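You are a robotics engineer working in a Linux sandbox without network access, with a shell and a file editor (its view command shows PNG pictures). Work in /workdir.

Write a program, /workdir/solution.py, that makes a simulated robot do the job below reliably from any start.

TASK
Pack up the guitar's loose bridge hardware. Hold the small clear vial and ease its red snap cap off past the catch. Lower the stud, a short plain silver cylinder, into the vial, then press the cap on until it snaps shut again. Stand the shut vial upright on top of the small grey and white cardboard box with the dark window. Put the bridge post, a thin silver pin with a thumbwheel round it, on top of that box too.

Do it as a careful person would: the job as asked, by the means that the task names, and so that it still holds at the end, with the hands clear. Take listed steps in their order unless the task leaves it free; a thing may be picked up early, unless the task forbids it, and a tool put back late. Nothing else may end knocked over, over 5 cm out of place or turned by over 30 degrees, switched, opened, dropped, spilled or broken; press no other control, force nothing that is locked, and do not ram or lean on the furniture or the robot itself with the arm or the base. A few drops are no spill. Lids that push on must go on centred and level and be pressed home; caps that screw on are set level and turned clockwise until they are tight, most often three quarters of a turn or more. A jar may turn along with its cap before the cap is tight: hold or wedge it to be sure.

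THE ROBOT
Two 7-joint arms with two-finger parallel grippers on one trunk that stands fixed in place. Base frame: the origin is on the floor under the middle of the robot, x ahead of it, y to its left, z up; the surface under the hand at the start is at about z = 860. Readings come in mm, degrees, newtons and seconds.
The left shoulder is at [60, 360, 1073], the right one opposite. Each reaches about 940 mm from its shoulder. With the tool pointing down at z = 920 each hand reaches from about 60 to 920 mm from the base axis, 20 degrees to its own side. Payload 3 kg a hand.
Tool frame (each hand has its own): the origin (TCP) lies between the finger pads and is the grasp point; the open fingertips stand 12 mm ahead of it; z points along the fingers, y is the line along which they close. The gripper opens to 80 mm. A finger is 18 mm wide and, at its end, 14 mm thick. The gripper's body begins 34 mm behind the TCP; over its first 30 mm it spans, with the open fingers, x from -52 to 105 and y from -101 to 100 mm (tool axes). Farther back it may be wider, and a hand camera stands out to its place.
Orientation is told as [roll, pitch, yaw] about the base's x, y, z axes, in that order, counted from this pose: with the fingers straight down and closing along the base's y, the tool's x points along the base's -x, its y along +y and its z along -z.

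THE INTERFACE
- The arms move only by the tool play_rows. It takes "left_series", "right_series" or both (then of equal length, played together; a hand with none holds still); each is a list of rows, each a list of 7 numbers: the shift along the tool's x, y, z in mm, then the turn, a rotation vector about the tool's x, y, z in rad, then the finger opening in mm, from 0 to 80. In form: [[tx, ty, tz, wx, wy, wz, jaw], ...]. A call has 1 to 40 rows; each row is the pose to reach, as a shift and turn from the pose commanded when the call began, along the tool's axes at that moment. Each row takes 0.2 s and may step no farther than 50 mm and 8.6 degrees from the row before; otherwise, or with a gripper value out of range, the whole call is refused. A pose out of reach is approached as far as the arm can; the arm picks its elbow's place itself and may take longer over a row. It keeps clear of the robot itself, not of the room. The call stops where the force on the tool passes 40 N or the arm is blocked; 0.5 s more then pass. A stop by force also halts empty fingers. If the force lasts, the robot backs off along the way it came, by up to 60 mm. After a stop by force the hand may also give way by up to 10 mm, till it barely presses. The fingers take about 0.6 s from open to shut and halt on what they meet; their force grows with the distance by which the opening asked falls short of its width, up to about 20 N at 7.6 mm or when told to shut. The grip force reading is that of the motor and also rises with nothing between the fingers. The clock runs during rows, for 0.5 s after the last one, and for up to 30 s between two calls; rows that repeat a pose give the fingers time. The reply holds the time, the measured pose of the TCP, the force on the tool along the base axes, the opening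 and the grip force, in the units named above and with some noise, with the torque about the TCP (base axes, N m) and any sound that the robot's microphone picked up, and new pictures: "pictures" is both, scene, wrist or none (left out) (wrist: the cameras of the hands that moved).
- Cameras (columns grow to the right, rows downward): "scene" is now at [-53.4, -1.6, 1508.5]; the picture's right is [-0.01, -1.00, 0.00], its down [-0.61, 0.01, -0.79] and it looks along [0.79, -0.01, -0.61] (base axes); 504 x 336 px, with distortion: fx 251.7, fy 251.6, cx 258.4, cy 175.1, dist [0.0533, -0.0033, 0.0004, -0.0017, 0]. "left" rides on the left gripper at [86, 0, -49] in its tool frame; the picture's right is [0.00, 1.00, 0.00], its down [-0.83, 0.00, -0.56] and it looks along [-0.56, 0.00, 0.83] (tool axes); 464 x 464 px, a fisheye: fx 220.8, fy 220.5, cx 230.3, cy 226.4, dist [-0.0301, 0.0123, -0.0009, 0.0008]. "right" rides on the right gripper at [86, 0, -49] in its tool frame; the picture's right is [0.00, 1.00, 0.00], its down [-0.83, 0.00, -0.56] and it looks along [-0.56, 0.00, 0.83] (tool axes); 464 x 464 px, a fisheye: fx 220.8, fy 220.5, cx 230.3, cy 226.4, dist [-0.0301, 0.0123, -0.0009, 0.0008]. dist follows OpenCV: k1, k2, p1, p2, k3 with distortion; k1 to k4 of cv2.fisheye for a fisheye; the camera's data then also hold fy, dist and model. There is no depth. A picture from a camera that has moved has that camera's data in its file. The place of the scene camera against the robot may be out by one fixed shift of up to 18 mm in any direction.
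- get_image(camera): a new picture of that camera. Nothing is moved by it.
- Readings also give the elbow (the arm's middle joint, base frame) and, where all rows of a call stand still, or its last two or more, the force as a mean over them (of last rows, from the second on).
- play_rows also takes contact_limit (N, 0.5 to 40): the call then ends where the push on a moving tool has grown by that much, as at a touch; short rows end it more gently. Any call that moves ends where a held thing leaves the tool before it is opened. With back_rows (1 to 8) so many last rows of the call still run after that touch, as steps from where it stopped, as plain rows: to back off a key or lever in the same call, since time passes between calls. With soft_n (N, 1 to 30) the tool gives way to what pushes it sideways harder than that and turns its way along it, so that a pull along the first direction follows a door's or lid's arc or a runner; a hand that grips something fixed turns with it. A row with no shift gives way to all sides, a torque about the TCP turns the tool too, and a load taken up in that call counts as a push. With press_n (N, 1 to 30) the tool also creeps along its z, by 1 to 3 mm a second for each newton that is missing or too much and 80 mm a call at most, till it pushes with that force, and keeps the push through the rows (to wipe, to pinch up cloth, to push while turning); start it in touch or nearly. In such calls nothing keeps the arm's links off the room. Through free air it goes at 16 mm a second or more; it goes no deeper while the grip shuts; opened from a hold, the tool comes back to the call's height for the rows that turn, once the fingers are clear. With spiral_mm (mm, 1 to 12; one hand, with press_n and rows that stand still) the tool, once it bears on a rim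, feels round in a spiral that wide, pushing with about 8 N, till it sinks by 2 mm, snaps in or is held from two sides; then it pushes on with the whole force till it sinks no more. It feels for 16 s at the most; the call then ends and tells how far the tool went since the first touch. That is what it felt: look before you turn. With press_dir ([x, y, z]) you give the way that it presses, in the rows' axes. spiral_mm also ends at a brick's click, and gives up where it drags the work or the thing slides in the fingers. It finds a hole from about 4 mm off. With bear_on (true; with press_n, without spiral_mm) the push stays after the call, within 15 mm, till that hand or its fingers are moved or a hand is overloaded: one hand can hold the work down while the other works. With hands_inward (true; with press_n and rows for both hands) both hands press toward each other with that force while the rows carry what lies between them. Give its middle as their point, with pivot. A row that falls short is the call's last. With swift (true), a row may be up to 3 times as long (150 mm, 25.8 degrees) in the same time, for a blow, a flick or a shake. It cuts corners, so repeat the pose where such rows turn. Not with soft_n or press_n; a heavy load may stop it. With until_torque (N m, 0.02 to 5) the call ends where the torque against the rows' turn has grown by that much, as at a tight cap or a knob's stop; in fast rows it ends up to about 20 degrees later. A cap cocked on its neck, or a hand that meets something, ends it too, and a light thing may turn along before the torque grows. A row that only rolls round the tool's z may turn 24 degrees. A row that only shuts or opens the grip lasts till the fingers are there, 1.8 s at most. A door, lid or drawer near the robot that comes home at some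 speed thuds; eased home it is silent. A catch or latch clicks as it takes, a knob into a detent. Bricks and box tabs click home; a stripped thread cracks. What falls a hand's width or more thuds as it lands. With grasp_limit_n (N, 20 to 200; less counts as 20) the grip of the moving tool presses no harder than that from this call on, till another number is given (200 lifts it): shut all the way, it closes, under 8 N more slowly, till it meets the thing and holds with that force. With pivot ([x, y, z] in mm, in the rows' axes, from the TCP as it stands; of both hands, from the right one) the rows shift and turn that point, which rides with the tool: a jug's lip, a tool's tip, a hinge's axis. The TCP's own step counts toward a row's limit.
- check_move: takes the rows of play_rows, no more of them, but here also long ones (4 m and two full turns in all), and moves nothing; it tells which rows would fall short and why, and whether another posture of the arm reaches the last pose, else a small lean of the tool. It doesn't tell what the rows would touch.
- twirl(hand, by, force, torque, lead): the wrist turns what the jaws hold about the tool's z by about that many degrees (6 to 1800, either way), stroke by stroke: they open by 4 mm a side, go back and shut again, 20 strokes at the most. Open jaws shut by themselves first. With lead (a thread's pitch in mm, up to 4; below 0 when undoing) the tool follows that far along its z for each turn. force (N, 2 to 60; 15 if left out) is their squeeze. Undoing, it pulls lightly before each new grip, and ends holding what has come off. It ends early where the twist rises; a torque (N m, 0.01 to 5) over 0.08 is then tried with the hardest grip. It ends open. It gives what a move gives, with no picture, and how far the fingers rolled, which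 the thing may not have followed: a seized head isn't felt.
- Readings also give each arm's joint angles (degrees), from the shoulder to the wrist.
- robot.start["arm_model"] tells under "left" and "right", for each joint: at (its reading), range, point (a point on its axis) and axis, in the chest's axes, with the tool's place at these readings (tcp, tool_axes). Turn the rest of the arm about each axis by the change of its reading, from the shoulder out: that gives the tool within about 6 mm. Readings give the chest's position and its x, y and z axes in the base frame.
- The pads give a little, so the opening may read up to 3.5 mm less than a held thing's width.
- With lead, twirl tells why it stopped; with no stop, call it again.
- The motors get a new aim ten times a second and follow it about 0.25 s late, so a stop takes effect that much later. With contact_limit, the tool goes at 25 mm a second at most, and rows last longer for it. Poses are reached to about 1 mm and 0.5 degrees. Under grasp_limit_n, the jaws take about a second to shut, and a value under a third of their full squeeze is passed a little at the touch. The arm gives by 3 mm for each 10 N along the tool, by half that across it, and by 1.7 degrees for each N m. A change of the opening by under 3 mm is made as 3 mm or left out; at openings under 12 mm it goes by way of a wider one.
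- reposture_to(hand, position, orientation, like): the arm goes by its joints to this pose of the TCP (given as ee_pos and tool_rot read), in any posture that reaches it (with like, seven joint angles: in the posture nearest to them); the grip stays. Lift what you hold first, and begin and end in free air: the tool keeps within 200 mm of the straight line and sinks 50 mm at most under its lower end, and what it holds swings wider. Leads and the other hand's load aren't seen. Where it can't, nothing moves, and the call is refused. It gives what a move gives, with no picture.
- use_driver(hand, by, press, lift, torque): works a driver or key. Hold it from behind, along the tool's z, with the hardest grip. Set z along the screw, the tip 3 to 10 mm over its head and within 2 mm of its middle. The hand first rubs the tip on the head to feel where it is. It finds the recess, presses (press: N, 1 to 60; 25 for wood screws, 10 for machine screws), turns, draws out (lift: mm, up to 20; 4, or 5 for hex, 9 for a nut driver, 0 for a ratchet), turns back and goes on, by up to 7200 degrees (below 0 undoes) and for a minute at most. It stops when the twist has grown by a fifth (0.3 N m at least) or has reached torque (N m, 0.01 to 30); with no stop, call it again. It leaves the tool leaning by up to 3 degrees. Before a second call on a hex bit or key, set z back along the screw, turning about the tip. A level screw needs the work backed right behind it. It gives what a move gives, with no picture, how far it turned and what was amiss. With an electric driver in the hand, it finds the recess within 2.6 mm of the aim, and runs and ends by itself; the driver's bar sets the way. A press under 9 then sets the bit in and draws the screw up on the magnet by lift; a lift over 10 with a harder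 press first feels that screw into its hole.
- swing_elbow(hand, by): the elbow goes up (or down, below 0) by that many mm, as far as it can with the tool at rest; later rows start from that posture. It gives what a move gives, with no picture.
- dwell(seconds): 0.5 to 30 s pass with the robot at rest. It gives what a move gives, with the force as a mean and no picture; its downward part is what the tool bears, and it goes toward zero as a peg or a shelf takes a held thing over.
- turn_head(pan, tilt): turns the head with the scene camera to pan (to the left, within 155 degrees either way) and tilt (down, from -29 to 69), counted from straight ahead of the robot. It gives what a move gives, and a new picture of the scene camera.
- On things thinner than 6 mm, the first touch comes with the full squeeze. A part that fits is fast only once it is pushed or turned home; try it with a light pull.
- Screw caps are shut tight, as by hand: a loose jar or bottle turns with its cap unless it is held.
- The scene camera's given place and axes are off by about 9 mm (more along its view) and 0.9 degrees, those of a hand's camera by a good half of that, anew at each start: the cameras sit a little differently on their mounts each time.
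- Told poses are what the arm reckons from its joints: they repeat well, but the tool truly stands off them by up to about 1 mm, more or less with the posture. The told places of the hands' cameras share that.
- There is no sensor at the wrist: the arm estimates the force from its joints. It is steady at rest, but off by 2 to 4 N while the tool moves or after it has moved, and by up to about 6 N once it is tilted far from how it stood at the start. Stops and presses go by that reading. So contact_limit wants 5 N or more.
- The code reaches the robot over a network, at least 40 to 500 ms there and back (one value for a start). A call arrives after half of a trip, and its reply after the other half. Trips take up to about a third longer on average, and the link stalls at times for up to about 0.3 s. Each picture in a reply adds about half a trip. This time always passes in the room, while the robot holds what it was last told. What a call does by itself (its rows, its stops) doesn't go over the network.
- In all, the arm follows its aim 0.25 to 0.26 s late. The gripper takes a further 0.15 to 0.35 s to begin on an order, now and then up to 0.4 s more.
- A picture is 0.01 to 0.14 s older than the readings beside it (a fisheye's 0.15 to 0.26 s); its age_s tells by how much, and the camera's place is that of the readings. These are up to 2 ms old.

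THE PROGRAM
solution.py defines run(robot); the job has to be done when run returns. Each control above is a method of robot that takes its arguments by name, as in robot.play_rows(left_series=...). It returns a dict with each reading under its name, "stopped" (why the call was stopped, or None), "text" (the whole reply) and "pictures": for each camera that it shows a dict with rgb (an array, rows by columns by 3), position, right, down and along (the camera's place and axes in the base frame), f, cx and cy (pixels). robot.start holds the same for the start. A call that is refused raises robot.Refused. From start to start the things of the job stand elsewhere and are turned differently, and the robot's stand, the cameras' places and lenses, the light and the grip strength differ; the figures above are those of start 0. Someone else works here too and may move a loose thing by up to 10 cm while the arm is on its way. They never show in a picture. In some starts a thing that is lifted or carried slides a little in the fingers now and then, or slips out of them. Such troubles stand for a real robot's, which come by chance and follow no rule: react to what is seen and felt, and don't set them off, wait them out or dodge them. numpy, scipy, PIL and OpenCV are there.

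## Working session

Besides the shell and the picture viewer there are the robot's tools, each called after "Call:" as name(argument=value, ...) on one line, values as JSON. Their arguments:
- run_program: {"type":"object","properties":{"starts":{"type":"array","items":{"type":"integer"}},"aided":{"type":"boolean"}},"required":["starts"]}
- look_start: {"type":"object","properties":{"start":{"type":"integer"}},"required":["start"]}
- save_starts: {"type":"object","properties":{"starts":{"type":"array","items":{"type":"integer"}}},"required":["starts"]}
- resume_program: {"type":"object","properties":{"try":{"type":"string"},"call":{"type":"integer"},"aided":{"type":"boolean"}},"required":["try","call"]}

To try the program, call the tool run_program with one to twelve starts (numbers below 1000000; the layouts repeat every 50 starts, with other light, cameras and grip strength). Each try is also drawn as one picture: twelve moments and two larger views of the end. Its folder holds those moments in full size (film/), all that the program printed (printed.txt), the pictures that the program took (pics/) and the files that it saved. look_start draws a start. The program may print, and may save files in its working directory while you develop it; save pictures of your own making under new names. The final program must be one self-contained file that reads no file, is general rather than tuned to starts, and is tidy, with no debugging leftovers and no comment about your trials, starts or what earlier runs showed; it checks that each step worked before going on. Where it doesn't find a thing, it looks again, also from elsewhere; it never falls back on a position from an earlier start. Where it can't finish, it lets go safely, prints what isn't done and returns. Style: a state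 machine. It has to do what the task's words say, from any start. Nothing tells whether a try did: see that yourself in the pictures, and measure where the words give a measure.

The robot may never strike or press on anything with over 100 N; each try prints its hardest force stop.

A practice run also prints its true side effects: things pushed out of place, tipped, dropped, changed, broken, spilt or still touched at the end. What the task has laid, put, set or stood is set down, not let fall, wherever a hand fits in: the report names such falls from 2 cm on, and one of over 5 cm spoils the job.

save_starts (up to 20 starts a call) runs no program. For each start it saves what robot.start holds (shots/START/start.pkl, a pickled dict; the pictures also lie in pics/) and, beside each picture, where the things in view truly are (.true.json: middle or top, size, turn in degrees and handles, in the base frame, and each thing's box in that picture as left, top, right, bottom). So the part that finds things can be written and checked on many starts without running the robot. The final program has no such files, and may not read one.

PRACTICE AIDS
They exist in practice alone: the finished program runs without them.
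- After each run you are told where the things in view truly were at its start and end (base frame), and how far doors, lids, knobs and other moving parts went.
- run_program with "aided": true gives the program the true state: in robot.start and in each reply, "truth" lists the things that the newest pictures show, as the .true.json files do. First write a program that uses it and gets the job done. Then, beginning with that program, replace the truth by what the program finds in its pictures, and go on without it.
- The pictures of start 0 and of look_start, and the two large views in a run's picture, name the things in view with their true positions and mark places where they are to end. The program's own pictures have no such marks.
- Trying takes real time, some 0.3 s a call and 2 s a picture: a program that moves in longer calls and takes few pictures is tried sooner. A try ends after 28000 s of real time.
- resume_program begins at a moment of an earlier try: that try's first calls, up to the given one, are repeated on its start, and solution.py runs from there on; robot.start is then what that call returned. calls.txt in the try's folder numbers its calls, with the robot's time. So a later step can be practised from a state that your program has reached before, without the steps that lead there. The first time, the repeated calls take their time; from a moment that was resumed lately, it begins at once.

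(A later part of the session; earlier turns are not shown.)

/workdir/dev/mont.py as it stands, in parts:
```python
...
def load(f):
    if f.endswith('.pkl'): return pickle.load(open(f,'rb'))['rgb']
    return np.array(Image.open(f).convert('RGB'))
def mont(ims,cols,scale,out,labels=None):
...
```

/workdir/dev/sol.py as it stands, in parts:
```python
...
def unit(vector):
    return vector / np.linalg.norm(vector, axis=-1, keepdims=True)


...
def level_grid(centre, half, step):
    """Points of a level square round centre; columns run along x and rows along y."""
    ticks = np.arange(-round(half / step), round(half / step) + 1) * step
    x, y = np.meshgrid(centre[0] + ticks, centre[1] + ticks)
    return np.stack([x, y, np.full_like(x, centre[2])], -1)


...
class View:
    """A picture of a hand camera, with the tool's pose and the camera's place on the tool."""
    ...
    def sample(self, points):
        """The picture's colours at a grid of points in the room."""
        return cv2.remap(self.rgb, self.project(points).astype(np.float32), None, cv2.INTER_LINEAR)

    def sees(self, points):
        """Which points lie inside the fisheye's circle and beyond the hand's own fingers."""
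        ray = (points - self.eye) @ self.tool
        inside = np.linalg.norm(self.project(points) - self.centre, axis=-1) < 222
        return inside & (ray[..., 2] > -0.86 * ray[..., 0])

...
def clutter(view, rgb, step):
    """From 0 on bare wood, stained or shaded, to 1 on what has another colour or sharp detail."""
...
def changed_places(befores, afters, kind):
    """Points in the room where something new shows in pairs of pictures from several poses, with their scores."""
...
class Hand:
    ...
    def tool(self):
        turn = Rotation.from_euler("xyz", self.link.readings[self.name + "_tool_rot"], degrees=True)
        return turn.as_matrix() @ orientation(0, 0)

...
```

```bash
cd /workdir/dev; sed -n 880,1300p sol.py
```

```text
        for yaw in hand.yaws(place, sighting.yaw if lies else wanted, 15):
            across, along = abs(heading(yaw - sighting.yaw if lies else 0)[:2])
            off = abs(yaw - wanted) if tilt else abs((yaw - wanted + 180) % 360 - 180)
            for shift, play in ((0, 19), (0, 10), (4, 10), (-4, 10)):
                grasps.append(Grasp(yaw, tilt, shift, across * kind.width + along * kind.length + play))
                costs.append(0.15 * along + across * along + 0.2 * (play < 19) + 0.01 * abs(shift)
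                             + off / 2000 + (tilt > 0) * (off / 60) ** 4)
        costs = costs + crowding(sighting, grasps)
        for _ in range(5):
            likeness = [sum(alike(grasp, other) for other in self.failed) for grasp in grasps]
            yield grasps[np.argmin(costs + np.array(likeness))]

    def pick(self, hand, sighting, grasps):
        """Tries grasps till the fingers get down round the thing, grips it and returns the grasp."""
        for grasp in grasps:
            self.failed.append(grasp)
            if self.straddle(hand, sighting, grasp):
                if not hand.grip(sighting.kind, sighting.rest.grip):
                    self.decoys += [sighting.place] * sighting.sure
                    break
                self.failed, self.decoys, self.setbacks = [], [], 0
                self.lost.discard(sighting.kind.name)
                return grasp
        raise Setback(f"the fingers didn't get round the {sighting.kind.name}")

    def straddle(self, hand, sighting, grasp):
        """Looks once more from just above the thing and feels its way down; tells whether it got low enough."""
        kind, rest = sighting.kind, sighting.rest
        grip = sighting.place[2] - rest.height + rest.grip
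        beyond = sighting.place + 70 * heading(grasp.yaw)
        from_above = sighting.sure and rest.name == "lying" and not grasp.tilt and hand.reaches(beyond)
        over = at_height(beyond if from_above else sighting.place, grip + 35)
        hand.travel(over, grasp.yaw, grasp.tilt, grasp.opening)
        if not from_above and hand.sink_to(over[2]):
            return False
        if sighting.sure:
            closer = identify(hand.look(), kind, sighting.place, 8, [rest])
            if closer.score < 0.8 * kind.least:
                self.failed.pop()
                self.decoys.append(sighting.place)
                raise Setback(f"the {kind.name} is no longer where it was")
            if from_above or not sighting.view or apart(closer.place, sighting.place) < 3.5:
                sighting = closer       # a slanting look is misled by a thing that stands on a thin sheet
        hand.settle(at_height(middle_of(sighting) + grasp.shift * heading(grasp.yaw), hand.tcp[2]))
        if (sighting.sure and grasp.tilt < 20) or rest.grip > 30:
            return (hand.lower_onto(grip, 4, 0) or grip) < grip + 5
        touch = hand.lower_onto(grip, 10, min(3 + 2 * len(self.failed), 9))
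        if touch is None:
            hand.lift(2, 2)
        return (touch or grip) < grip + (5 if sighting.sure else 25)

    def set_down(self, hand, place, yaw, tilt):
        """Stands what the hand holds on the surface at that place and lets go."""
        kind, height = hand.holds, place[2] + hand.hang
        hand.travel(at_height(place, height + 25), yaw, tilt)
        if hand.lower_onto(height, 12, hand.hang - 7) is None:
            raise Setback(f"nothing bears the {kind.name}")
        hand.release()
        self.places[kind.name] = place
        hand.lift(max(hand.hang, 30))

    @property
    def cap_top(self):
        return self.left.tcp + self.cap_offset

    def go_over_vice(self, height, aim=0.0):
        """Brings the right hand, from its own side, to that height over the top of the vial."""
        left, right = self.left, self.right
        if apart(right.tcp, self.cap_top) > 30:
            right.travel(VICE + self.cap_offset + ENTRY + height * UP, VICE_YAW, right.tilt if right.holds else 0)
            if apart(left.tcp, VICE) > 30:
                left.move(VICE, -90, -90)
            if right.holds is STUD:
                self.empty_vial = left.look()
            right.move(self.cap_top + height * UP)
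        right.settle(self.cap_top + [0, aim, height])

    def leave_vice(self):
        right = self.right
        if self.cap_offset is not None and apart(right.tcp, self.cap_top) < 100:
            height = max(self.cap_top[2] + 20, right.tcp[2])
            right.move(at_height(right.tcp, height))
            right.move(at_height(self.cap_top + ENTRY, height))

    def grip_cap_in_vice(self):
        """Sees how high the cap stands and grips it with the fingertips clear of the vial's shoulder."""
        right = self.right
        if right.holds:
            right.release(20)
        self.go_over_vice(15)
        top = cap_top_under(right.look(), self.cap_top)
        if top is None:
            self.opened = True
            self.lose(CAP, VICE)
            raise Setback("the cap isn't on the vial")
        self.cap_offset[2] = min(top - self.left.tcp[2], self.cap_offset[2] + 1)
        right.set_jaw(40)
        right.settle(at_height(self.cap_top, top - CAP_HEIGHT + FINGER))
        if not right.grip(CAP, FINGER):
            raise Setback("the fingers didn't get round the cap")
        self.lost.discard(CAP.name)

    def leave_vial_to_right(self, kind):
        self.right.holds, self.right.hang, self.cap_offset = kind, kind.rests[0].grip, None
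        self.left.release(25)
        self.withdraw_left()

    def withdraw_left(self):
        self.left.move(self.left.tcp + [0, 130, 0])
        self.left.move(self.left.tcp + [0, 80, 70], 0, 0)

    def aim_for(self, kind):
        return self.AIMS[self.misses[kind.name] % len(self.AIMS)]

    def missed_vial(self, kind):
        """Backs off; once every aim has been tried, the thing is to be put down and taken afresh."""
        self.right.lift(15)
        self.misses[kind.name] += 1
        if not self.aim_for(kind):
            self.carrier, self.turn = self.right, 0.0
        return Setback(f"the {kind.name} missed the vial")

    def check_shut(self):
        if not self.opened and self.link.has_heard("pop"):
            raise Setback("the cap has popped off")

    def check_vial(self, view):
        top = self.places[VIAL.name] + VIAL_HEIGHT * UP
        if identify(view, VIAL, top - 6 * UP, 10, VIAL.rests[:1], top[2]).score < VIAL.least:
            self.vial_set = False
            self.lose(VIAL, top)
            raise Setback("the vial doesn't stand on the box")

    # -- the states

    def prepare(self):
        self.left.calibrate(np.array([520, 300, BENCH + 220]))
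        self.make_way_for(self.right, SHARED)
        self.right.calibrate(np.array([520, -100, BENCH + 220]))
        self.find_box(220, 190)
        self.baseline = self.right.sweep()
        return self.take_vial

    def take_vial(self):
        then = self.stand_vial if self.packed and not self.opened else self.hand_over
        return self.take(OPEN_VIAL if self.opened else VIAL, SHARED, 260, then)

    def hand_over(self):
        left, right = self.left, self.right
        below = right.hang - 14
        self.check_shut()
        right.travel(at_height(VICE, BENCH), VICE_YAW)
        left.move(VICE + [0, 230, 50], -90, -90, 50)
        right.move(VICE + below * UP)
        left.move(VICE + [0, 60, 0])
        left.settle(right.tcp - below * UP)
        if not left.grip(right.holds, 14):
            raise Setback("the left fingers didn't get round the vial")
        self.cap_offset = at_height(right.tcp - left.tcp, VIAL_HEIGHT - 14)
        self.places.pop(right.holds.name)
        right.release(20)
        return self.resume()

    def open_vial(self):
        self.grip_cap_in_vice()
        self.opened = True
        self.right.lift(16, 1.5)
        if self.right.push < -8:
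            self.opened = False
            raise Setback("the cap didn't come off")
        return self.resume()

    def park(self):
        """Puts the cap on the bench to free the right hand; so too the stud if the vial has fallen."""
        self.leave_vice()
        spot = free_spot(self.right.look(), SHARED - [0, 60, 0], VICE[1] + ENTRY[1])
        self.set_down(self.right, spot, VICE_YAW, 0)
        return self.resume()

    def take_stud(self):
        self.leave_vice()
        return self.take(STUD, self.box[0], 200, self.insert_stud)

    def insert_stud(self):
        right = self.right
        self.go_over_vice(22, self.aim_for(STUD))
        seated = self.cap_top[2] - CAP_HEIGHT + FINGER - 3
        touch = right.lower_onto(seated, 12, 1)
        if touch is not None and touch > seated + 3:
            raise self.missed_vial(STUD)
        self.packed, self.places[STUD.name] = None, VICE
        right.release(9)
        return self.check_stud

    def check_stud(self):
        self.leave_vice()
        self.packed = stud_shows(self.empty_vial, self.left.look(), self.cap_top)
        if not self.packed:
            self.lose(STUD, self.places.get(STUD.name, VICE))
            raise Setback("the stud isn't in the vial")
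        self.places.pop(STUD.name, None)
        self.lost.discard(STUD.name)
        return self.take_cap

    def take_cap(self):
        self.leave_vice()
        known = self.places[CAP.name]
        if CAP.name in self.lost or self.setbacks or apart(self.left.tcp, VICE) > 30:
            return self.take(CAP, SHARED, 260, self.shut_vial)
        parked = Sighting(CAP, CAP.rests[0], at_height(known, BENCH + 6), 0, 1, None, True)
        self.pick(self.right, parked, [Grasp(VICE_YAW, 0, 0, 44)])
        return self.shut_vial

    def shut_vial(self):
        right = self.right
        self.go_over_vice(14, self.aim_for(CAP))
        self.link.sounds.clear()
        free = right.push
        for step in [6] + [2] * 13:
            right.lift(-step, 1)
            if self.link.has_heard("snap") or right.push - free > 24:
                break
        right.lift(max(right.push - free, 0) * 0.45, 2)
        if not self.link.has_heard("snap"):
            raise self.missed_vial(CAP)
        self.opened = False
        self.places.pop(CAP.name, None)
        self.link.sounds.clear()
        return self.take_back

    def take_back(self):
        if not self.right.holds or self.right.tcp[2] > self.cap_top[2] + 6:
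            self.grip_cap_in_vice()
        self.check_shut()
        self.leave_vial_to_right(VIAL)
        return self.stand_vial

    def stand_vial(self):
        right = self.right
        self.check_shut()
        self.find_box(150, right.yaws(self.box[0], self.box[1] + 90, 180, 0)[0])
        self.check_shut()
        middle, way = self.box
        self.set_down(right, middle + 38 * heading(way), right.yaws(middle, way + 90, 180, 0)[0], 0)
        self.vial_set = True
        self.check_vial(right.look_down_on(middle, 170))
        return self.resume()

    def take_post(self):
        return self.take(POST, np.array([490, 290, BENCH]), 260, self.put_post)

    def put_post(self):
        right = self.right
        middle, way = self.box
        right.travel(at_height(middle - 40 * heading(way), BENCH + 150), way, right.tilt)
        before = right.look()
        self.spot_box(before, middle, 120)
        place = self.box[0] - 35 * heading(self.box[1])
        self.set_down(right, place, way, right.tilt)
        right.travel(before.tcp, way, right.tilt, 60)
        after = right.look()
        self.post_set = change(before, after, level_grid(place + 6 * UP, 20, 0.75), 0.75).mean() > 0.05
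        self.check_vial(after)
        if not self.post_set:
            self.lose(POST, place)
            raise Setback("the post isn't on the box")
        return None

    def bring_round(self):
        """Takes up a thing that is out of the right hand's way, or lies badly, to bring it to the shared spot."""
        hand = self.hand_for(self.sighting.place)
        self.make_way_for(hand, SHARED)
        self.pick(hand, self.sighting, self.grasps(hand, self.sighting))
        self.carrier, self.turn = hand, hand.yaw - self.sighting.yaw
        return self.set_aside

    def set_aside(self):
        """Puts that thing down, turned so that it can be tipped up if it lies."""
        hand = self.carrier
        self.leave_vice()
        self.make_way_for(hand, SHARED)
        periods = (15,) if hand.holds is POST else (360, 180) if hand.holds is VIAL else (180,)
        yaw = next(yaw for period in periods for yaw in hand.yaws(SHARED, TIP_YAW + self.turn, period))
        hand.travel(SHARED + 60 * heading(yaw), yaw, hand.tilt)
        self.set_down(hand, free_spot(hand.look(), SHARED, SHARED[1] + 60), yaw, hand.tilt)
        self.carrier = None
        return self.resume()

    def tip_up(self):
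        """Gives a thing a quarter turn round the line along which the fingers close."""
        right, sighting = self.right, self.sighting
        kind = sighting.kind
        yaw = TIP_YAW if sighting.rest is UPTURNED else right.yaws(SHARED, sighting.yaw, 180, TIP_YAW)[0]
        tilt = TIP_FROM - 9 * bool(self.failed)     # with less tilt, the hand's body clears a small thing under it
        self.pick(right, sighting, [Grasp(yaw, tilt, 0, kind.width + 19)])
        self.carrier, self.turn = right, 0.0
        right.hang = 30 if kind.length > 30 else 21
        place = at_height(right.tcp, BENCH)
        right.lift(35)
        right.move(tilt=TIP_TO)
        if right.lower_onto(BENCH + right.hang, 12, 10) is None:
            raise Setback(f"nothing bears the {kind.name}")
        right.release()
        right.lift(35)
        self.places[kind.name], self.carrier = place, None
        return self.resume()

    def recover(self):
        """Notes what has come off or slipped, and draws the hands back from the bench."""
        if not self.opened and self.link.has_heard("pop"):
            self.note_pop()
        for hand in (self.right, self.left):
            if hand.slipped:
                self.note_slip(hand)
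            if not hand.holds and hand.jaw == 0:
                hand.release(20)
            if hand.tcp[2] < HOVER - 5:
                hand.lift(HOVER - hand.tcp[2])
        if self.cap_offset is None and self.left.tilt < -45:
            self.withdraw_left()
        return self.resume()

    # -- setbacks

    def note_pop(self):
        """The cap has come off unasked: it is in the right hand or has fallen, and the vial is in the vice or has."""
        right = self.right
        self.opened, self.vial_set = True, False
        self.places.pop(VIAL.name, None)
        self.lost.discard(VIAL.name)
        if right.holds:
            right.holds, right.hang = CAP, FINGER
        else:
            self.lose(CAP, right.tcp)
        if self.cap_offset is None:
            self.lose_open_vial(right.tcp)

    def note_slip(self, hand):
        """What slips right over the vial may have landed in it or on it."""
        kind, hand.holds, self.carrier = hand.holds, None, None
        if hand is self.left and self.cap_offset is not None:
            kind, self.cap_offset = OPEN_VIAL if self.opened else VIAL, None
        elif self.cap_offset is not None and apart(hand.tcp, self.cap_top) < 25:
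            if kind is CAP:
                self.opened = False
                self.link.sounds.clear()
            else:
                self.packed = None
        if kind is OPEN_VIAL:
            self.lose_open_vial(hand.tcp)
        else:
            self.lose(kind, hand.tcp)

    def lose_open_vial(self, near):
        self.lose(OPEN_VIAL, near)
        if self.packed:
            self.packed, self.places[STUD.name] = None, near
            self.lost.add(STUD.name)

    def resume(self):
        """The state that follows from what is done and what is held."""
        holds = self.right.holds
        if not self.baseline:
            return self.prepare
        if self.carrier:
            return self.set_aside
        if self.vial_set:
            return None if self.post_set else self.put_post if holds else self.take_post
        if self.cap_offset is None:
            if holds is CAP or holds is STUD:
                return self.park
            if not holds:
                return self.take_vial
            return self.stand_vial if self.packed and not self.opened else self.hand_over
        if not self.opened:
            return self.take_back if self.packed else self.open_vial
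        if holds is CAP and not self.packed:
            return self.park
        if self.packed is None:
            return self.check_stud
        if self.packed:
            return self.shut_vial if holds else self.take_cap
        return self.insert_stud if holds else self.take_stud

    def empty_hands(self):
        for hand in (self.right, self.left):
            if hand.holds and (hand is self.right or self.cap_offset is None):
                self.carrier = hand
                self.set_aside()
        if self.cap_offset is not None:
            kind = OPEN_VIAL if self.opened else VIAL
            self.go_over_vice(20)
            self.right.set_jaw(45)
            self.right.settle(self.cap_top + (kind.rests[0].grip - VIAL_HEIGHT) * UP)
            if not self.right.grip(kind, 0):
                raise Setback(f"the fingers didn't get round the {kind.name}")
            self.leave_vial_to_right(kind)
            self.empty_hands()

    def give_up(self):
        """Puts down what the hands hold, and tells what is left to do."""
        for _ in range(4):
            try:
                self.recover()
                self.empty_hands()
                break
            except Setback as setback:
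                print(f"give_up: {setback}")
        steps = {"open the vial": self.opened or self.packed,
                 "put the stud in": self.packed,
                 "shut the vial": self.packed and not self.opened,
                 "stand the vial on the box": self.vial_set,
                 "put the post on the box": self.post_set}
        print("Not done:", ", ".join(step for step, done in steps.items() if not done))


def run(robot):
    Job(robot).run()
```

View /workdir/runs/036_start5478/film.png

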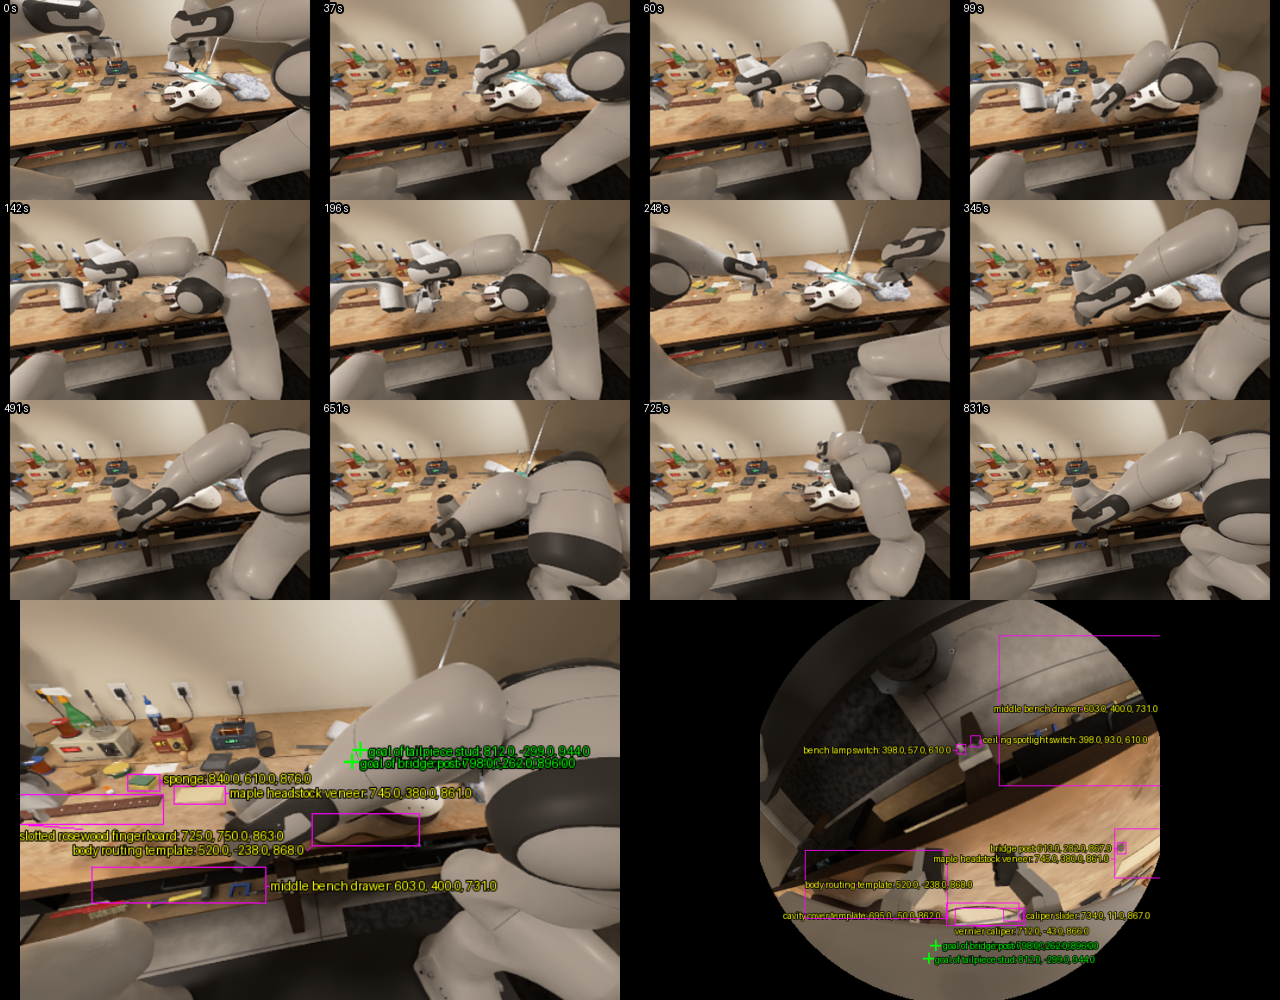

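```bash
cd /workdir/runs/036_start5478; sed -n 170,300p calls.txt | cut -c1-200; ls pics | grep png | tail -n +50 | tr '\n' ' '
```

```text
170 278.8 s get_image
171 280.7 s play_rows
172 280.9 s get_image
173 282.7 s play_rows
174 282.9 s get_image
175 284.7 s play_rows
176 284.9 s get_image
177 286.6 s play_rows
178 286.8 s get_image
179 288.5 s play_rows
180 288.6 s get_image
181 290.3 s play_rows
182 290.5 s get_image
183 292.2 s play_rows
184 292.3 s get_image
185 294.2 s play_rows
186 294.4 s get_image
187 305.9 s play_rows
188 306.0 s get_image
189 308.3 s play_rows
190 311.2 s play_rows
191 312.2 s play_rows
192 313.3 s play_rows
193 314.3 s play_rows
194 315.4 s play_rows
195 317.2 s play_rows
196 321.2 s play_rows
197 322.1 s play_rows
198 324.1 s play_rows
199 325.8 s play_rows
200 327.8 s play_rows
201 329.1 s play_rows
202 329.2 s get_image
203 333.7 s play_rows
204 333.8 s get_image
205 335.6 s play_rows
206 335.7 s get_image
207 337.6 s play_rows
208 337.7 s get_image
209 339.4 s play_rows
210 339.6 s get_image
211 341.3 s play_rows
212 341.4 s get_image
213 343.3 s play_rows
214 343.5 s get_image
215 345.4 s play_rows
216 345.5 s get_image
217 347.2 s play_rows
218 347.4 s get_image
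219 349.1 s play_rows
220 349.3 s get_image
221 360.4 s play_rows
222 360.5 s get_image
223 364.9 s play_rows
224 367.8 s play_rows
225 368.8 s play_rows
226 369.9 s play_rows
227 371.5 s play_rows
228 375.9 s play_rows
229 376.8 s play_rows
230 378.4 s play_rows
231 380.1 s play_rows
232 382.1 s play_rows
233 383.4 s play_rows
234 383.5 s get_image
235 388.0 s play_rows
236 388.1 s get_image
237 389.9 s play_rows
238 390.0 s get_image
239 391.7 s play_rows
240 391.9 s get_image
241 393.7 s play_rows
242 393.9 s get_image
243 395.6 s play_rows
244 395.8 s get_image
245 397.5 s play_rows
246 397.6 s get_image
247 399.3 s play_rows
248 399.5 s get_image
249 401.2 s play_rows
250 401.3 s get_image
251 403.1 s play_rows
252 403.2 s get_image
253 414.3 s play_rows
254 414.5 s get_image
255 416.3 s play_rows
256 419.1 s play_rows
257 420.1 s play_rows
258 422.0 s play_rows
259 426.6 s play_rows
260 427.5 s play_rows
261 429.1 s play_rows
262 430.8 s play_rows
263 432.8 s play_rows
264 434.1 s play_rows
265 434.2 s get_image
266 438.7 s play_rows
267 438.8 s get_image
268 440.7 s play_rows
269 440.8 s get_image
270 442.8 s play_rows
271 443.0 s get_image
272 444.8 s play_rows
273 445.0 s get_image
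274 446.7 s play_rows
275 446.8 s get_image
276 448.6 s play_rows
277 448.7 s get_image
278 450.6 s play_rows
279 450.8 s get_image
280 452.5 s play_rows
281 452.6 s get_image
282 454.4 s play_rows
283 454.5 s get_image
284 465.9 s play_rows
285 466.1 s get_image
286 474.1 s play_rows
287 476.9 s play_rows
288 477.9 s play_rows
289 479.0 s play_rows
290 480.6 s play_rows
291 485.1 s play_rows
292 485.9 s play_rows
293 487.6 s play_rows
294 489.2 s play_rows
295 491.2 s play_rows
296 492.5 s play_rows
297 492.6 s get_image
298 499.6 s play_rows
299 499.7 s get_image
300 501.6 s play_rows
243_right.png 245_right.png 247_right.png 249_right.png 251_right.png 254_right.png 256_right.png 258_right.png 260_right.png 273_right.png 276_right.png 278_right.png 280_right.png 282_right.png 284_right.png 286_right.png 288_right.png 290_right.png 292_right.png 295_right.png 306_right.png 309_right.png 311_right.png 313_right.png 315_right.png 317_right.png 319_right.png 321_right.png 323_right.png 325_right.png 328_right.png 341_right.png 343_right.png 345_right.png 347_right.png 349_right.png 351_right.png 353_right.png 355_right.png 357_right.png 359_right.png 362_right.png 375_right.png 378_right.png 380_right.png 382_right.png 384_right.png 386_right.png 388_right.png 390_right.png 392_right.png 394_right.png 396_right.png 409_right.png 411_right.png 413_right.png 415_right.png 417_right.png 420_right.png 422_right.png 424_right.png 426_right.png 428_right.png 430_right.png 443_right.png 445_right.png 447_right.png 449_right.png 451_right.png 453_right.png 455_right.png 457_right.png 459_right.png 462_right.png 464_right.png 476_right.png 479_right.png 481_right.png 483_right.png 485_right.png 487_right.png 489_right.png 491_right.png 493_right.png 495_right.png 497_right.png 509_right.png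 511_right.png 513_right.png 515_right.png 517_right.png 519_right.png 521_right.png 523_right.png 525_right.png 527_right.png 529_right.png 
```

```bash
cd /workdir/dev; cat mont.py; cat ../runs/036_start5478/pics/185_left.json; ls
```

```text
import sys,pickle,numpy as np,cv2
from PIL import Image
def load(f):
    if f.endswith('.pkl'): return pickle.load(open(f,'rb'))['rgb']
    return np.array(Image.open(f).convert('RGB'))
def mont(ims,cols,scale,out,labels=None):
    ims=[cv2.resize(i,None,fx=scale,fy=scale,interpolation=cv2.INTER_CUBIC) for i in ims]
    h=max(i.shape[0] for i in ims); w=max(i.shape[1] for i in ims)
    rows=(len(ims)+cols-1)//cols; M=np.zeros((rows*h,cols*w,3),np.uint8)
    for k,i in enumerate(ims):
        i=i.copy()
        if labels: cv2.putText(i,str(labels[k]),(3,14),0,0.5,(255,255,0),1)
        M[k//cols*h:k//cols*h+i.shape[0],k%cols*w:k%cols*w+i.shape[1]]=i
    Image.fromarray(M).save(out)
if __name__=='__main__':
    cols=int(sys.argv[1]); sc=float(sys.argv[2]); a=sys.argv[3:]; crop=None
    if ',' in a[0]: crop=[int(v) for v in a[0].split(',')]; a=a[1:]
    ims=[load(f) for f in a]
    if crop: ims=[i[crop[1]:crop[3],crop[0]:crop[2]] for i in ims]
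    mont(ims,cols,sc,'/workdir/dev/m.png',[f.split('/')[-1] for f in a])
{"position": [474.4, 289.9, 1145.6], "right": [0.0044, 1.0, 0.0027], "down": [0.8264, -0.0052, 0.563], "along": [0.563, -0.0003, -0.8264], "f": 220.8, "cx": 230.3, "cy": 226.4, "fy": 220.5, "dist": [-0.0301, 0.0123, -0.0009, 0.0008], "model": "fisheye", "age_s": 0.207}__pycache__
aided_pipeline.py
base.py
build.py
cal.py
cam.py
capba.pkl
capba.py
capfit.py
caps.py
conf.py
crop.py
db.py
dv.py
dv2.py
e1.py
ed.py
ev.py
fb.py
feat.pkl
feat.py
feat2.py
feat3.py
feat4.py
feat5.py
hol.py
job.py
lay.py
lv.sh
m.png
m2.png
mont.py
mounts.pkl
per.py
ranks.py
rb.py
shim.py
sm.py
sol.py
sol_v1.py
sol_v2.py
sol_v3.py
sol_v4.py
sol_v5.py
sol_v6.py
sol_v7.py
sol_v8.py
t1.py
t2.py
t3.py
t4.py
t5.py
t6.py
t7.py
t8.py
t9.py
tri.py
v_left.png
v_right.png
v_scene.png
x_drop.py
x_f.py
x_fault.py
x_into.py
x_rare.py
x_side.py
x_tilt.py
x_up.py
```

```bash
cd /workdir/runs/036_start5478; python3 - <<'E'
import json,glob,os
for f in sorted(glob.glob('pics/*.json'))[28:75]:
    d=json.load(open(f)); print(os.path.basename(f), d['position'], [round(v,2) for v in d['along']])
E
cd pics; python3 /workdir/dev/mont.py 4 0.8 182_right.png 185_left.png 188_left.png 190_left.png 200_left.png 204_right.png 206_right.png 208_right.png 210_right.png 212_right.png 214_right.png 223_right.png
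```

```text
130_left.json [530.0, 218.4, 916.6] [-0.01, -0.82, 0.57]
134_right.json [479.5, 13.7, 1008.2] [0.0, 0.56, -0.83]
138_right.json [480.2, -57.0, 959.0] [0.01, 0.56, -0.83]
172_right.json [801.4, -276.0, 1059.3] [-0.07, 0.55, -0.83]
182_right.json [798.7, -278.7, 1079.7] [-0.07, 0.56, -0.83]
185_left.json [474.4, 289.9, 1145.6] [0.56, -0.0, -0.83]
188_left.json [568.4, 195.4, 1007.5] [0.56, -0.01, -0.83]
190_left.json [591.1, 211.2, 1007.1] [-0.28, -0.49, -0.83]
200_left.json [590.9, 211.6, 1007.1] [-0.28, -0.49, -0.83]
204_right.json [836.6, -361.5, 1058.6] [-0.57, 0.0, -0.82]
206_right.json [821.0, -212.3, 1060.2] [-0.55, -0.1, -0.83]
208_right.json [777.8, -69.1, 1058.9] [-0.52, -0.21, -0.83]
210_right.json [710.1, 63.0, 1058.9] [-0.47, -0.31, -0.83]
212_right.json [618.2, 178.4, 1059.1] [-0.41, -0.39, -0.83]
214_right.json [503.7, 275.6, 1059.8] [-0.32, -0.46, -0.83]
216_right.json [413.0, 144.7, 1058.6] [-0.32, -0.46, -0.83]
218_right.json [530.5, 35.7, 1059.6] [-0.43, -0.36, -0.83]
221_right.json [617.3, -98.8, 1059.5] [-0.51, -0.24, -0.82]
223_right.json [358.0, 95.8, 1007.6] [-0.51, -0.24, -0.83]
239_right.json [359.0, 91.8, 1006.2] [-0.56, -0.1, -0.83]
241_right.json [833.7, -361.6, 1060.2] [-0.56, 0.0, -0.83]
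243_right.json [821.5, -211.6, 1059.3] [-0.55, -0.11, -0.83]
245_right.json [777.8, -68.9, 1058.9] [-0.52, -0.21, -0.83]
247_right.json [710.3, 62.2, 1059.4] [-0.47, -0.3, -0.83]
249_right.json [617.1, 178.6, 1059.8] [-0.4, -0.39, -0.83]
251_right.json [505.7, 275.4, 1060.0] [-0.33, -0.46, -0.83]
254_right.json [412.6, 144.2, 1059.0] [-0.32, -0.46, -0.83]
256_right.json [531.0, 36.3, 1058.5] [-0.43, -0.36, -0.82]
258_right.json [617.8, -98.8, 1058.7] [-0.51, -0.24, -0.83]
260_right.json [353.6, 95.8, 1006.7] [-0.51, -0.24, -0.83]
273_right.json [342.8, 72.5, 1007.9] [-0.1, 0.55, -0.83]
276_right.json [834.4, -361.3, 1059.9] [-0.56, -0.0, -0.83]
278_right.json [820.9, -211.8, 1059.3] [-0.55, -0.11, -0.83]
280_right.json [779.0, -69.7, 1058.8] [-0.52, -0.21, -0.83]
282_right.json [709.8, 62.2, 1058.9] [-0.47, -0.3, -0.83]
284_right.json [618.0, 179.4, 1059.1] [-0.41, -0.39, -0.82]
286_right.json [504.8, 275.0, 1059.9] [-0.32, -0.46, -0.83]
288_right.json [413.0, 144.2, 1058.7] [-0.32, -0.46, -0.83]
290_right.json [531.4, 35.8, 1059.0] [-0.43, -0.36, -0.83]
292_right.json [616.9, -99.5, 1059.5] [-0.51, -0.24, -0.83]
295_right.json [354.4, 95.6, 1006.1] [-0.51, -0.24, -0.83]
306_right.json [354.8, 90.8, 1007.8] [-0.55, -0.1, -0.83]
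309_right.json [834.8, -360.4, 1057.5] [-0.56, 0.0, -0.83]
311_right.json [821.1, -210.9, 1059.3] [-0.55, -0.11, -0.83]
313_right.json [778.0, -68.8, 1059.3] [-0.52, -0.22, -0.83]
315_right.json [710.6, 62.0, 1059.8] [-0.47, -0.3, -0.83]
317_right.json [616.4, 178.9, 1059.0] [-0.4, -0.39, -0.83]
```

View /workdir/dev/m.png

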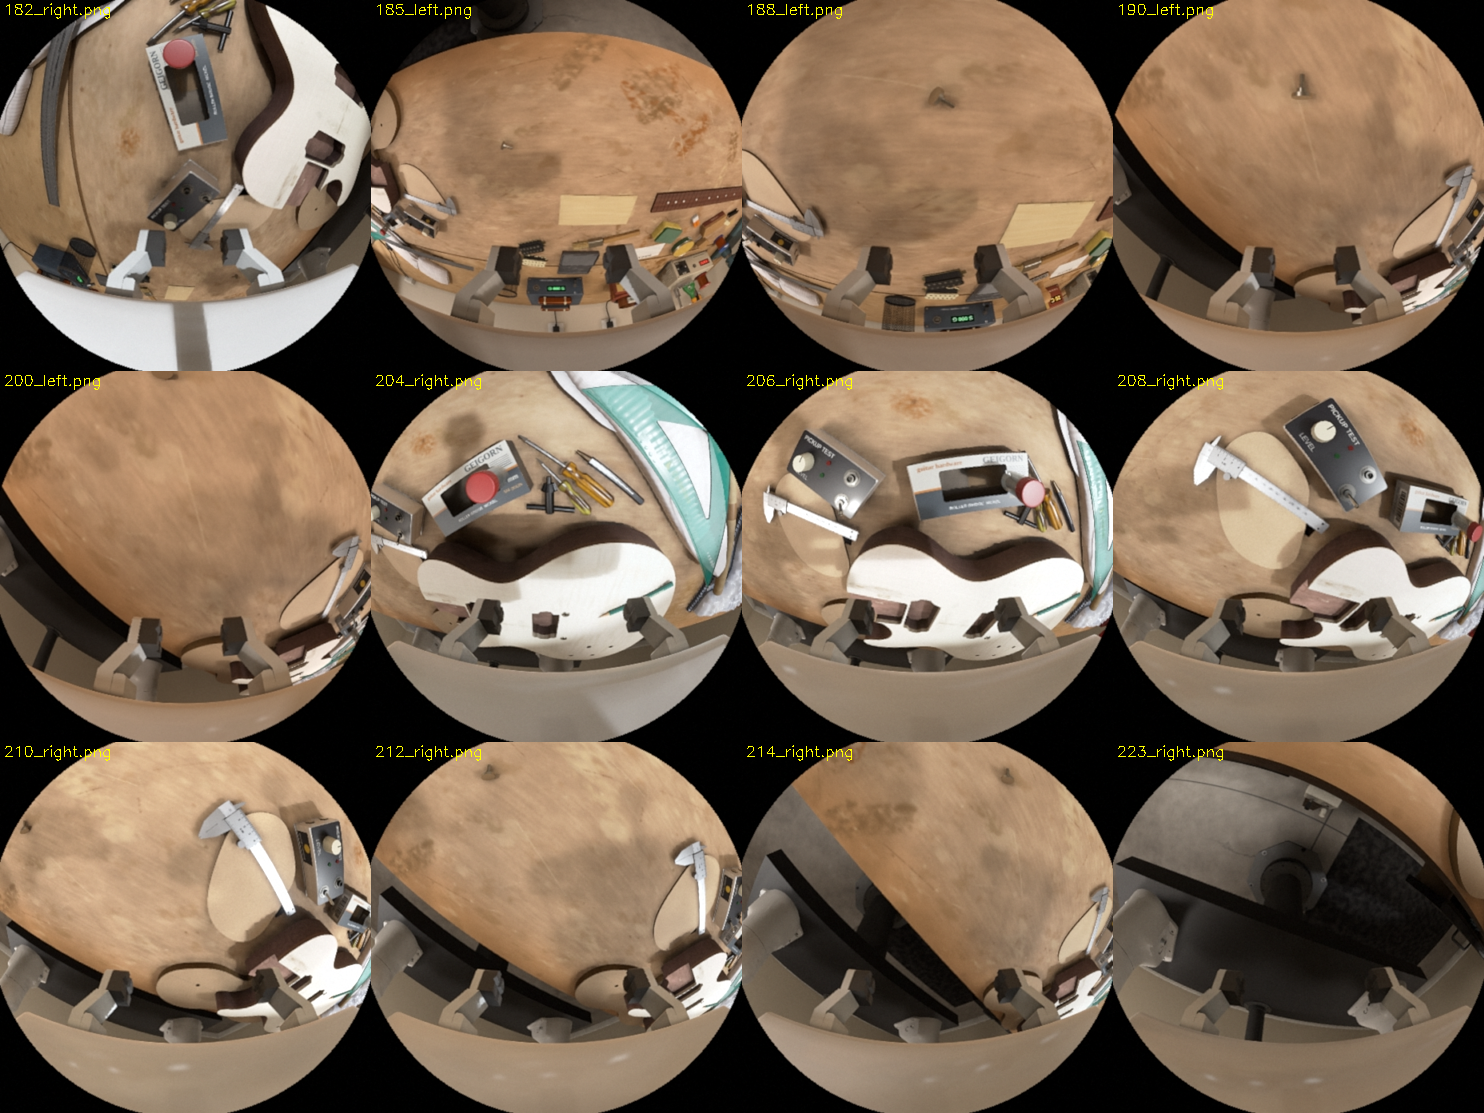

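```bash
cd /workdir/dev; cat > t10.py <<'E'
import sys,json,glob,numpy as np,cv2
from PIL import Image
import sol as S
RC=np.array([[0,1,0],[-0.83,0,-0.56],[-0.56,0,0.83]]).T
def view(f,mount=S.MOUNT):
    d=json.load(open(f.replace('.png','.json'))); d['rgb']=np.array(Image.open(f).convert('RGB'))
    ax=np.column_stack([d['right'],d['down'],d['along']]); u,_,v=np.linalg.svd(ax@np.linalg.inv(RC)); tool=u@v
    tcp=np.array(d['position'])-tool@S.MOUNT
    return S.View(d,tcp,tool,80,mount)
if __name__=='__main__':
    D='/workdir/runs/036_start5478/pics/'
    for f in sorted(glob.glob(D+'0[0-4]*right.json')): print(f[-14:],json.load(open(f))['position'])
E
python3 t10.py
```

```text
000_right.json [475.4, -239.7, 1226.6]
010_right.json [433.1, -100.5, 1129.4]
013_right.json [481.5, -136.6, 1129.1]
015_right.json [463.6, -165.4, 1128.5]
018_right.json [735.5, -246.7, 1128.6]
020_right.json [835.1, -359.8, 1060.1]
022_right.json [820.6, -211.9, 1060.1]
025_right.json [778.2, -68.6, 1058.7]
027_right.json [709.9, 62.4, 1059.7]
029_right.json [618.1, 178.5, 1059.7]
032_right.json [503.8, 276.0, 1058.0]
034_right.json [413.7, 143.9, 1059.0]
036_right.json [531.4, 36.1, 1058.6]
039_right.json [617.2, -98.7, 1059.3]
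041_right.json [494.0, 97.3, 1145.6]
043_right.json [566.7, 108.5, 1023.0]
047_right.json [628.4, 137.2, 995.8]
```

```bash
cd /workdir/dev; cat > t11.py <<'E'
from t10 import *
D='/workdir/runs/036_start5478/pics/'
B=[view(D+'%03d_right.png'%k) for k in (20,22,25,27,29,32,34,36,39)]
A=[view(D+'%03d_right.png'%k) for k in (204,206,208,210,212,214,216,218,221)]
for s,p in sorted(S.changed_places(B,A,S.POST),key=lambda x:-x[0])[:10]: print(round(s,2),p)
E
python3 t11.py; cd ../runs/036_start5478/pics;  python3 /workdir/dev/mont.py 4 0.8 029_right.png 032_right.png 034_right.png 036_right.png 212_right.png 214_right.png 216_right.png 218_right.png
```

```text
0.54 [ 818. -306.  888.]
0.46 [352.  86. 868.]
0.46 [ 808. -262.  873.]
0.41 [352.  58. 868.]
0.32 [ 812. -346.  868.]
0.25 [616. 234. 943.]
0.22 [568. 276. 943.]
0.21 [616. 274. 868.]
```

View /workdir/dev/m.png

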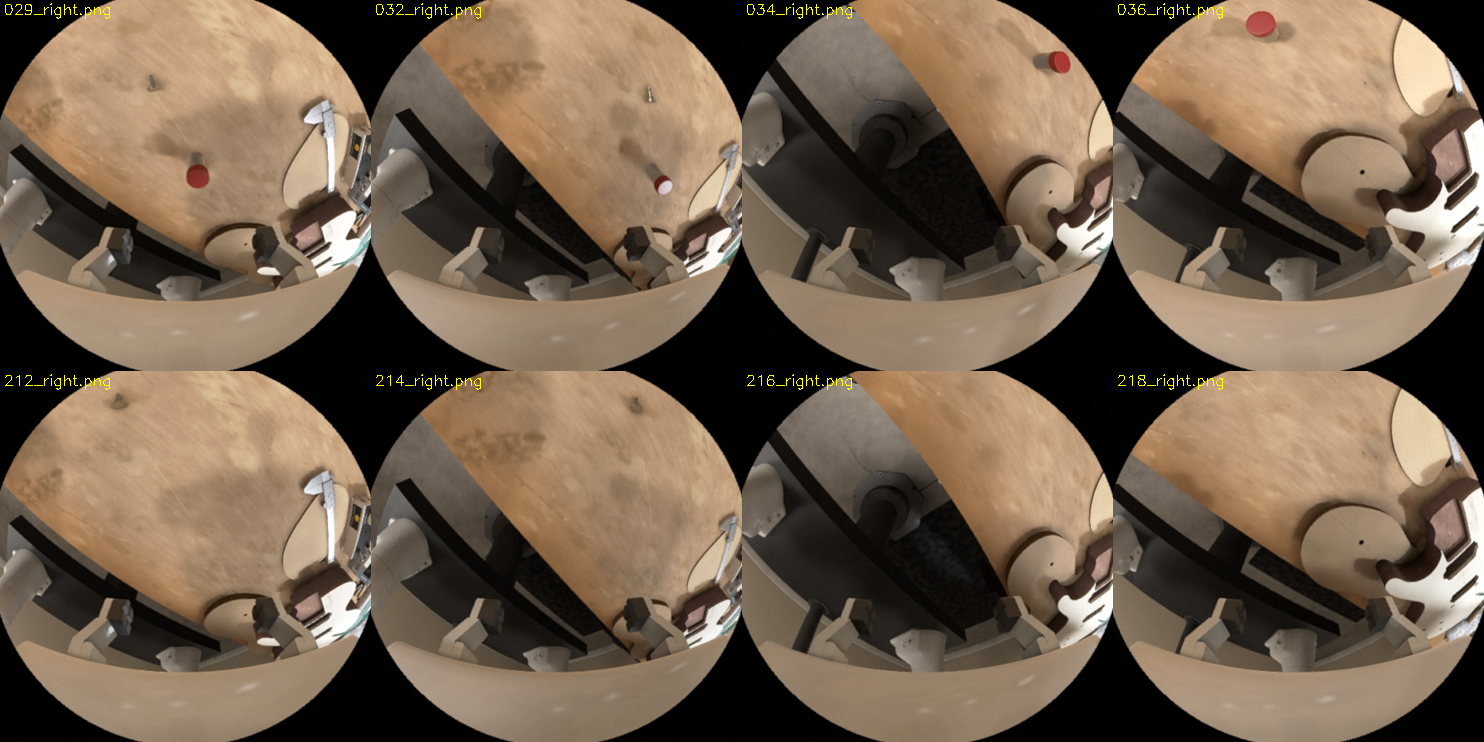

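```bash
cd /workdir/dev; cat > t12.py <<'E'
from t10 import *
from mont import mont
import os
def baseline(run):
    fs=sorted(glob.glob(run+'/pics/*_right.json'))
    for i,f in enumerate(fs):
        p=json.load(open(f))['position']
        if abs(p[0]-835)<8 and abs(p[1]+360)<8 and abs(p[2]-1060)<6: return [view(g.replace('.json','.png')) for g in fs[i:i+9]]
def bench_outline(views, grid, step):
    weights = [view.sees(grid) * S.unit(view.eye - grid)[..., 2] ** 3 for view in views]
    taken = sum(w * S.clutter(v, v.sample(grid), step) for w, v in zip(weights, views))
    wood = (taken < 0.3 * sum(weights) - 0.03).astype(np.uint8)
    w2=cv2.morphologyEx(wood,cv2.MORPH_OPEN,np.ones((15,15)))
    hull = cv2.convexHull(cv2.findNonZero(w2))
    return cv2.fillConvexPoly(np.zeros_like(wood), hull, 1),wood
runs=sorted(glob.glob('/workdir/runs/03[1236]_start*'))[::2][:24]
ims=[]
for r in runs:
    B=baseline(r); step=2.0
    g=S.level_grid([620,0,868],460,step)[:,90:-60]
    m,wood=bench_outline(B,g,step)
    W=[v.sees(g)*S.unit(v.eye-g)[...,2]**8+1e-9 for v in B]
    im=(sum(w[...,None]*v.sample(g) for w,v in zip(W,B))/sum(W)[...,None]).astype(np.uint8).copy()
    im[...,2]=np.where(wood>0,160,im[...,2])
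    cs,_=cv2.findContours(m,cv2.RETR_LIST,cv2.CHAIN_APPROX_SIMPLE); cv2.drawContours(im,cs,-1,(0,255,0),2)
    ims.append(im)
mont(ims,8,0.62,'m.png',[os.path.basename(r)[4:] for r in runs])
E
python3 t12.py
```

```text
(no output)
```

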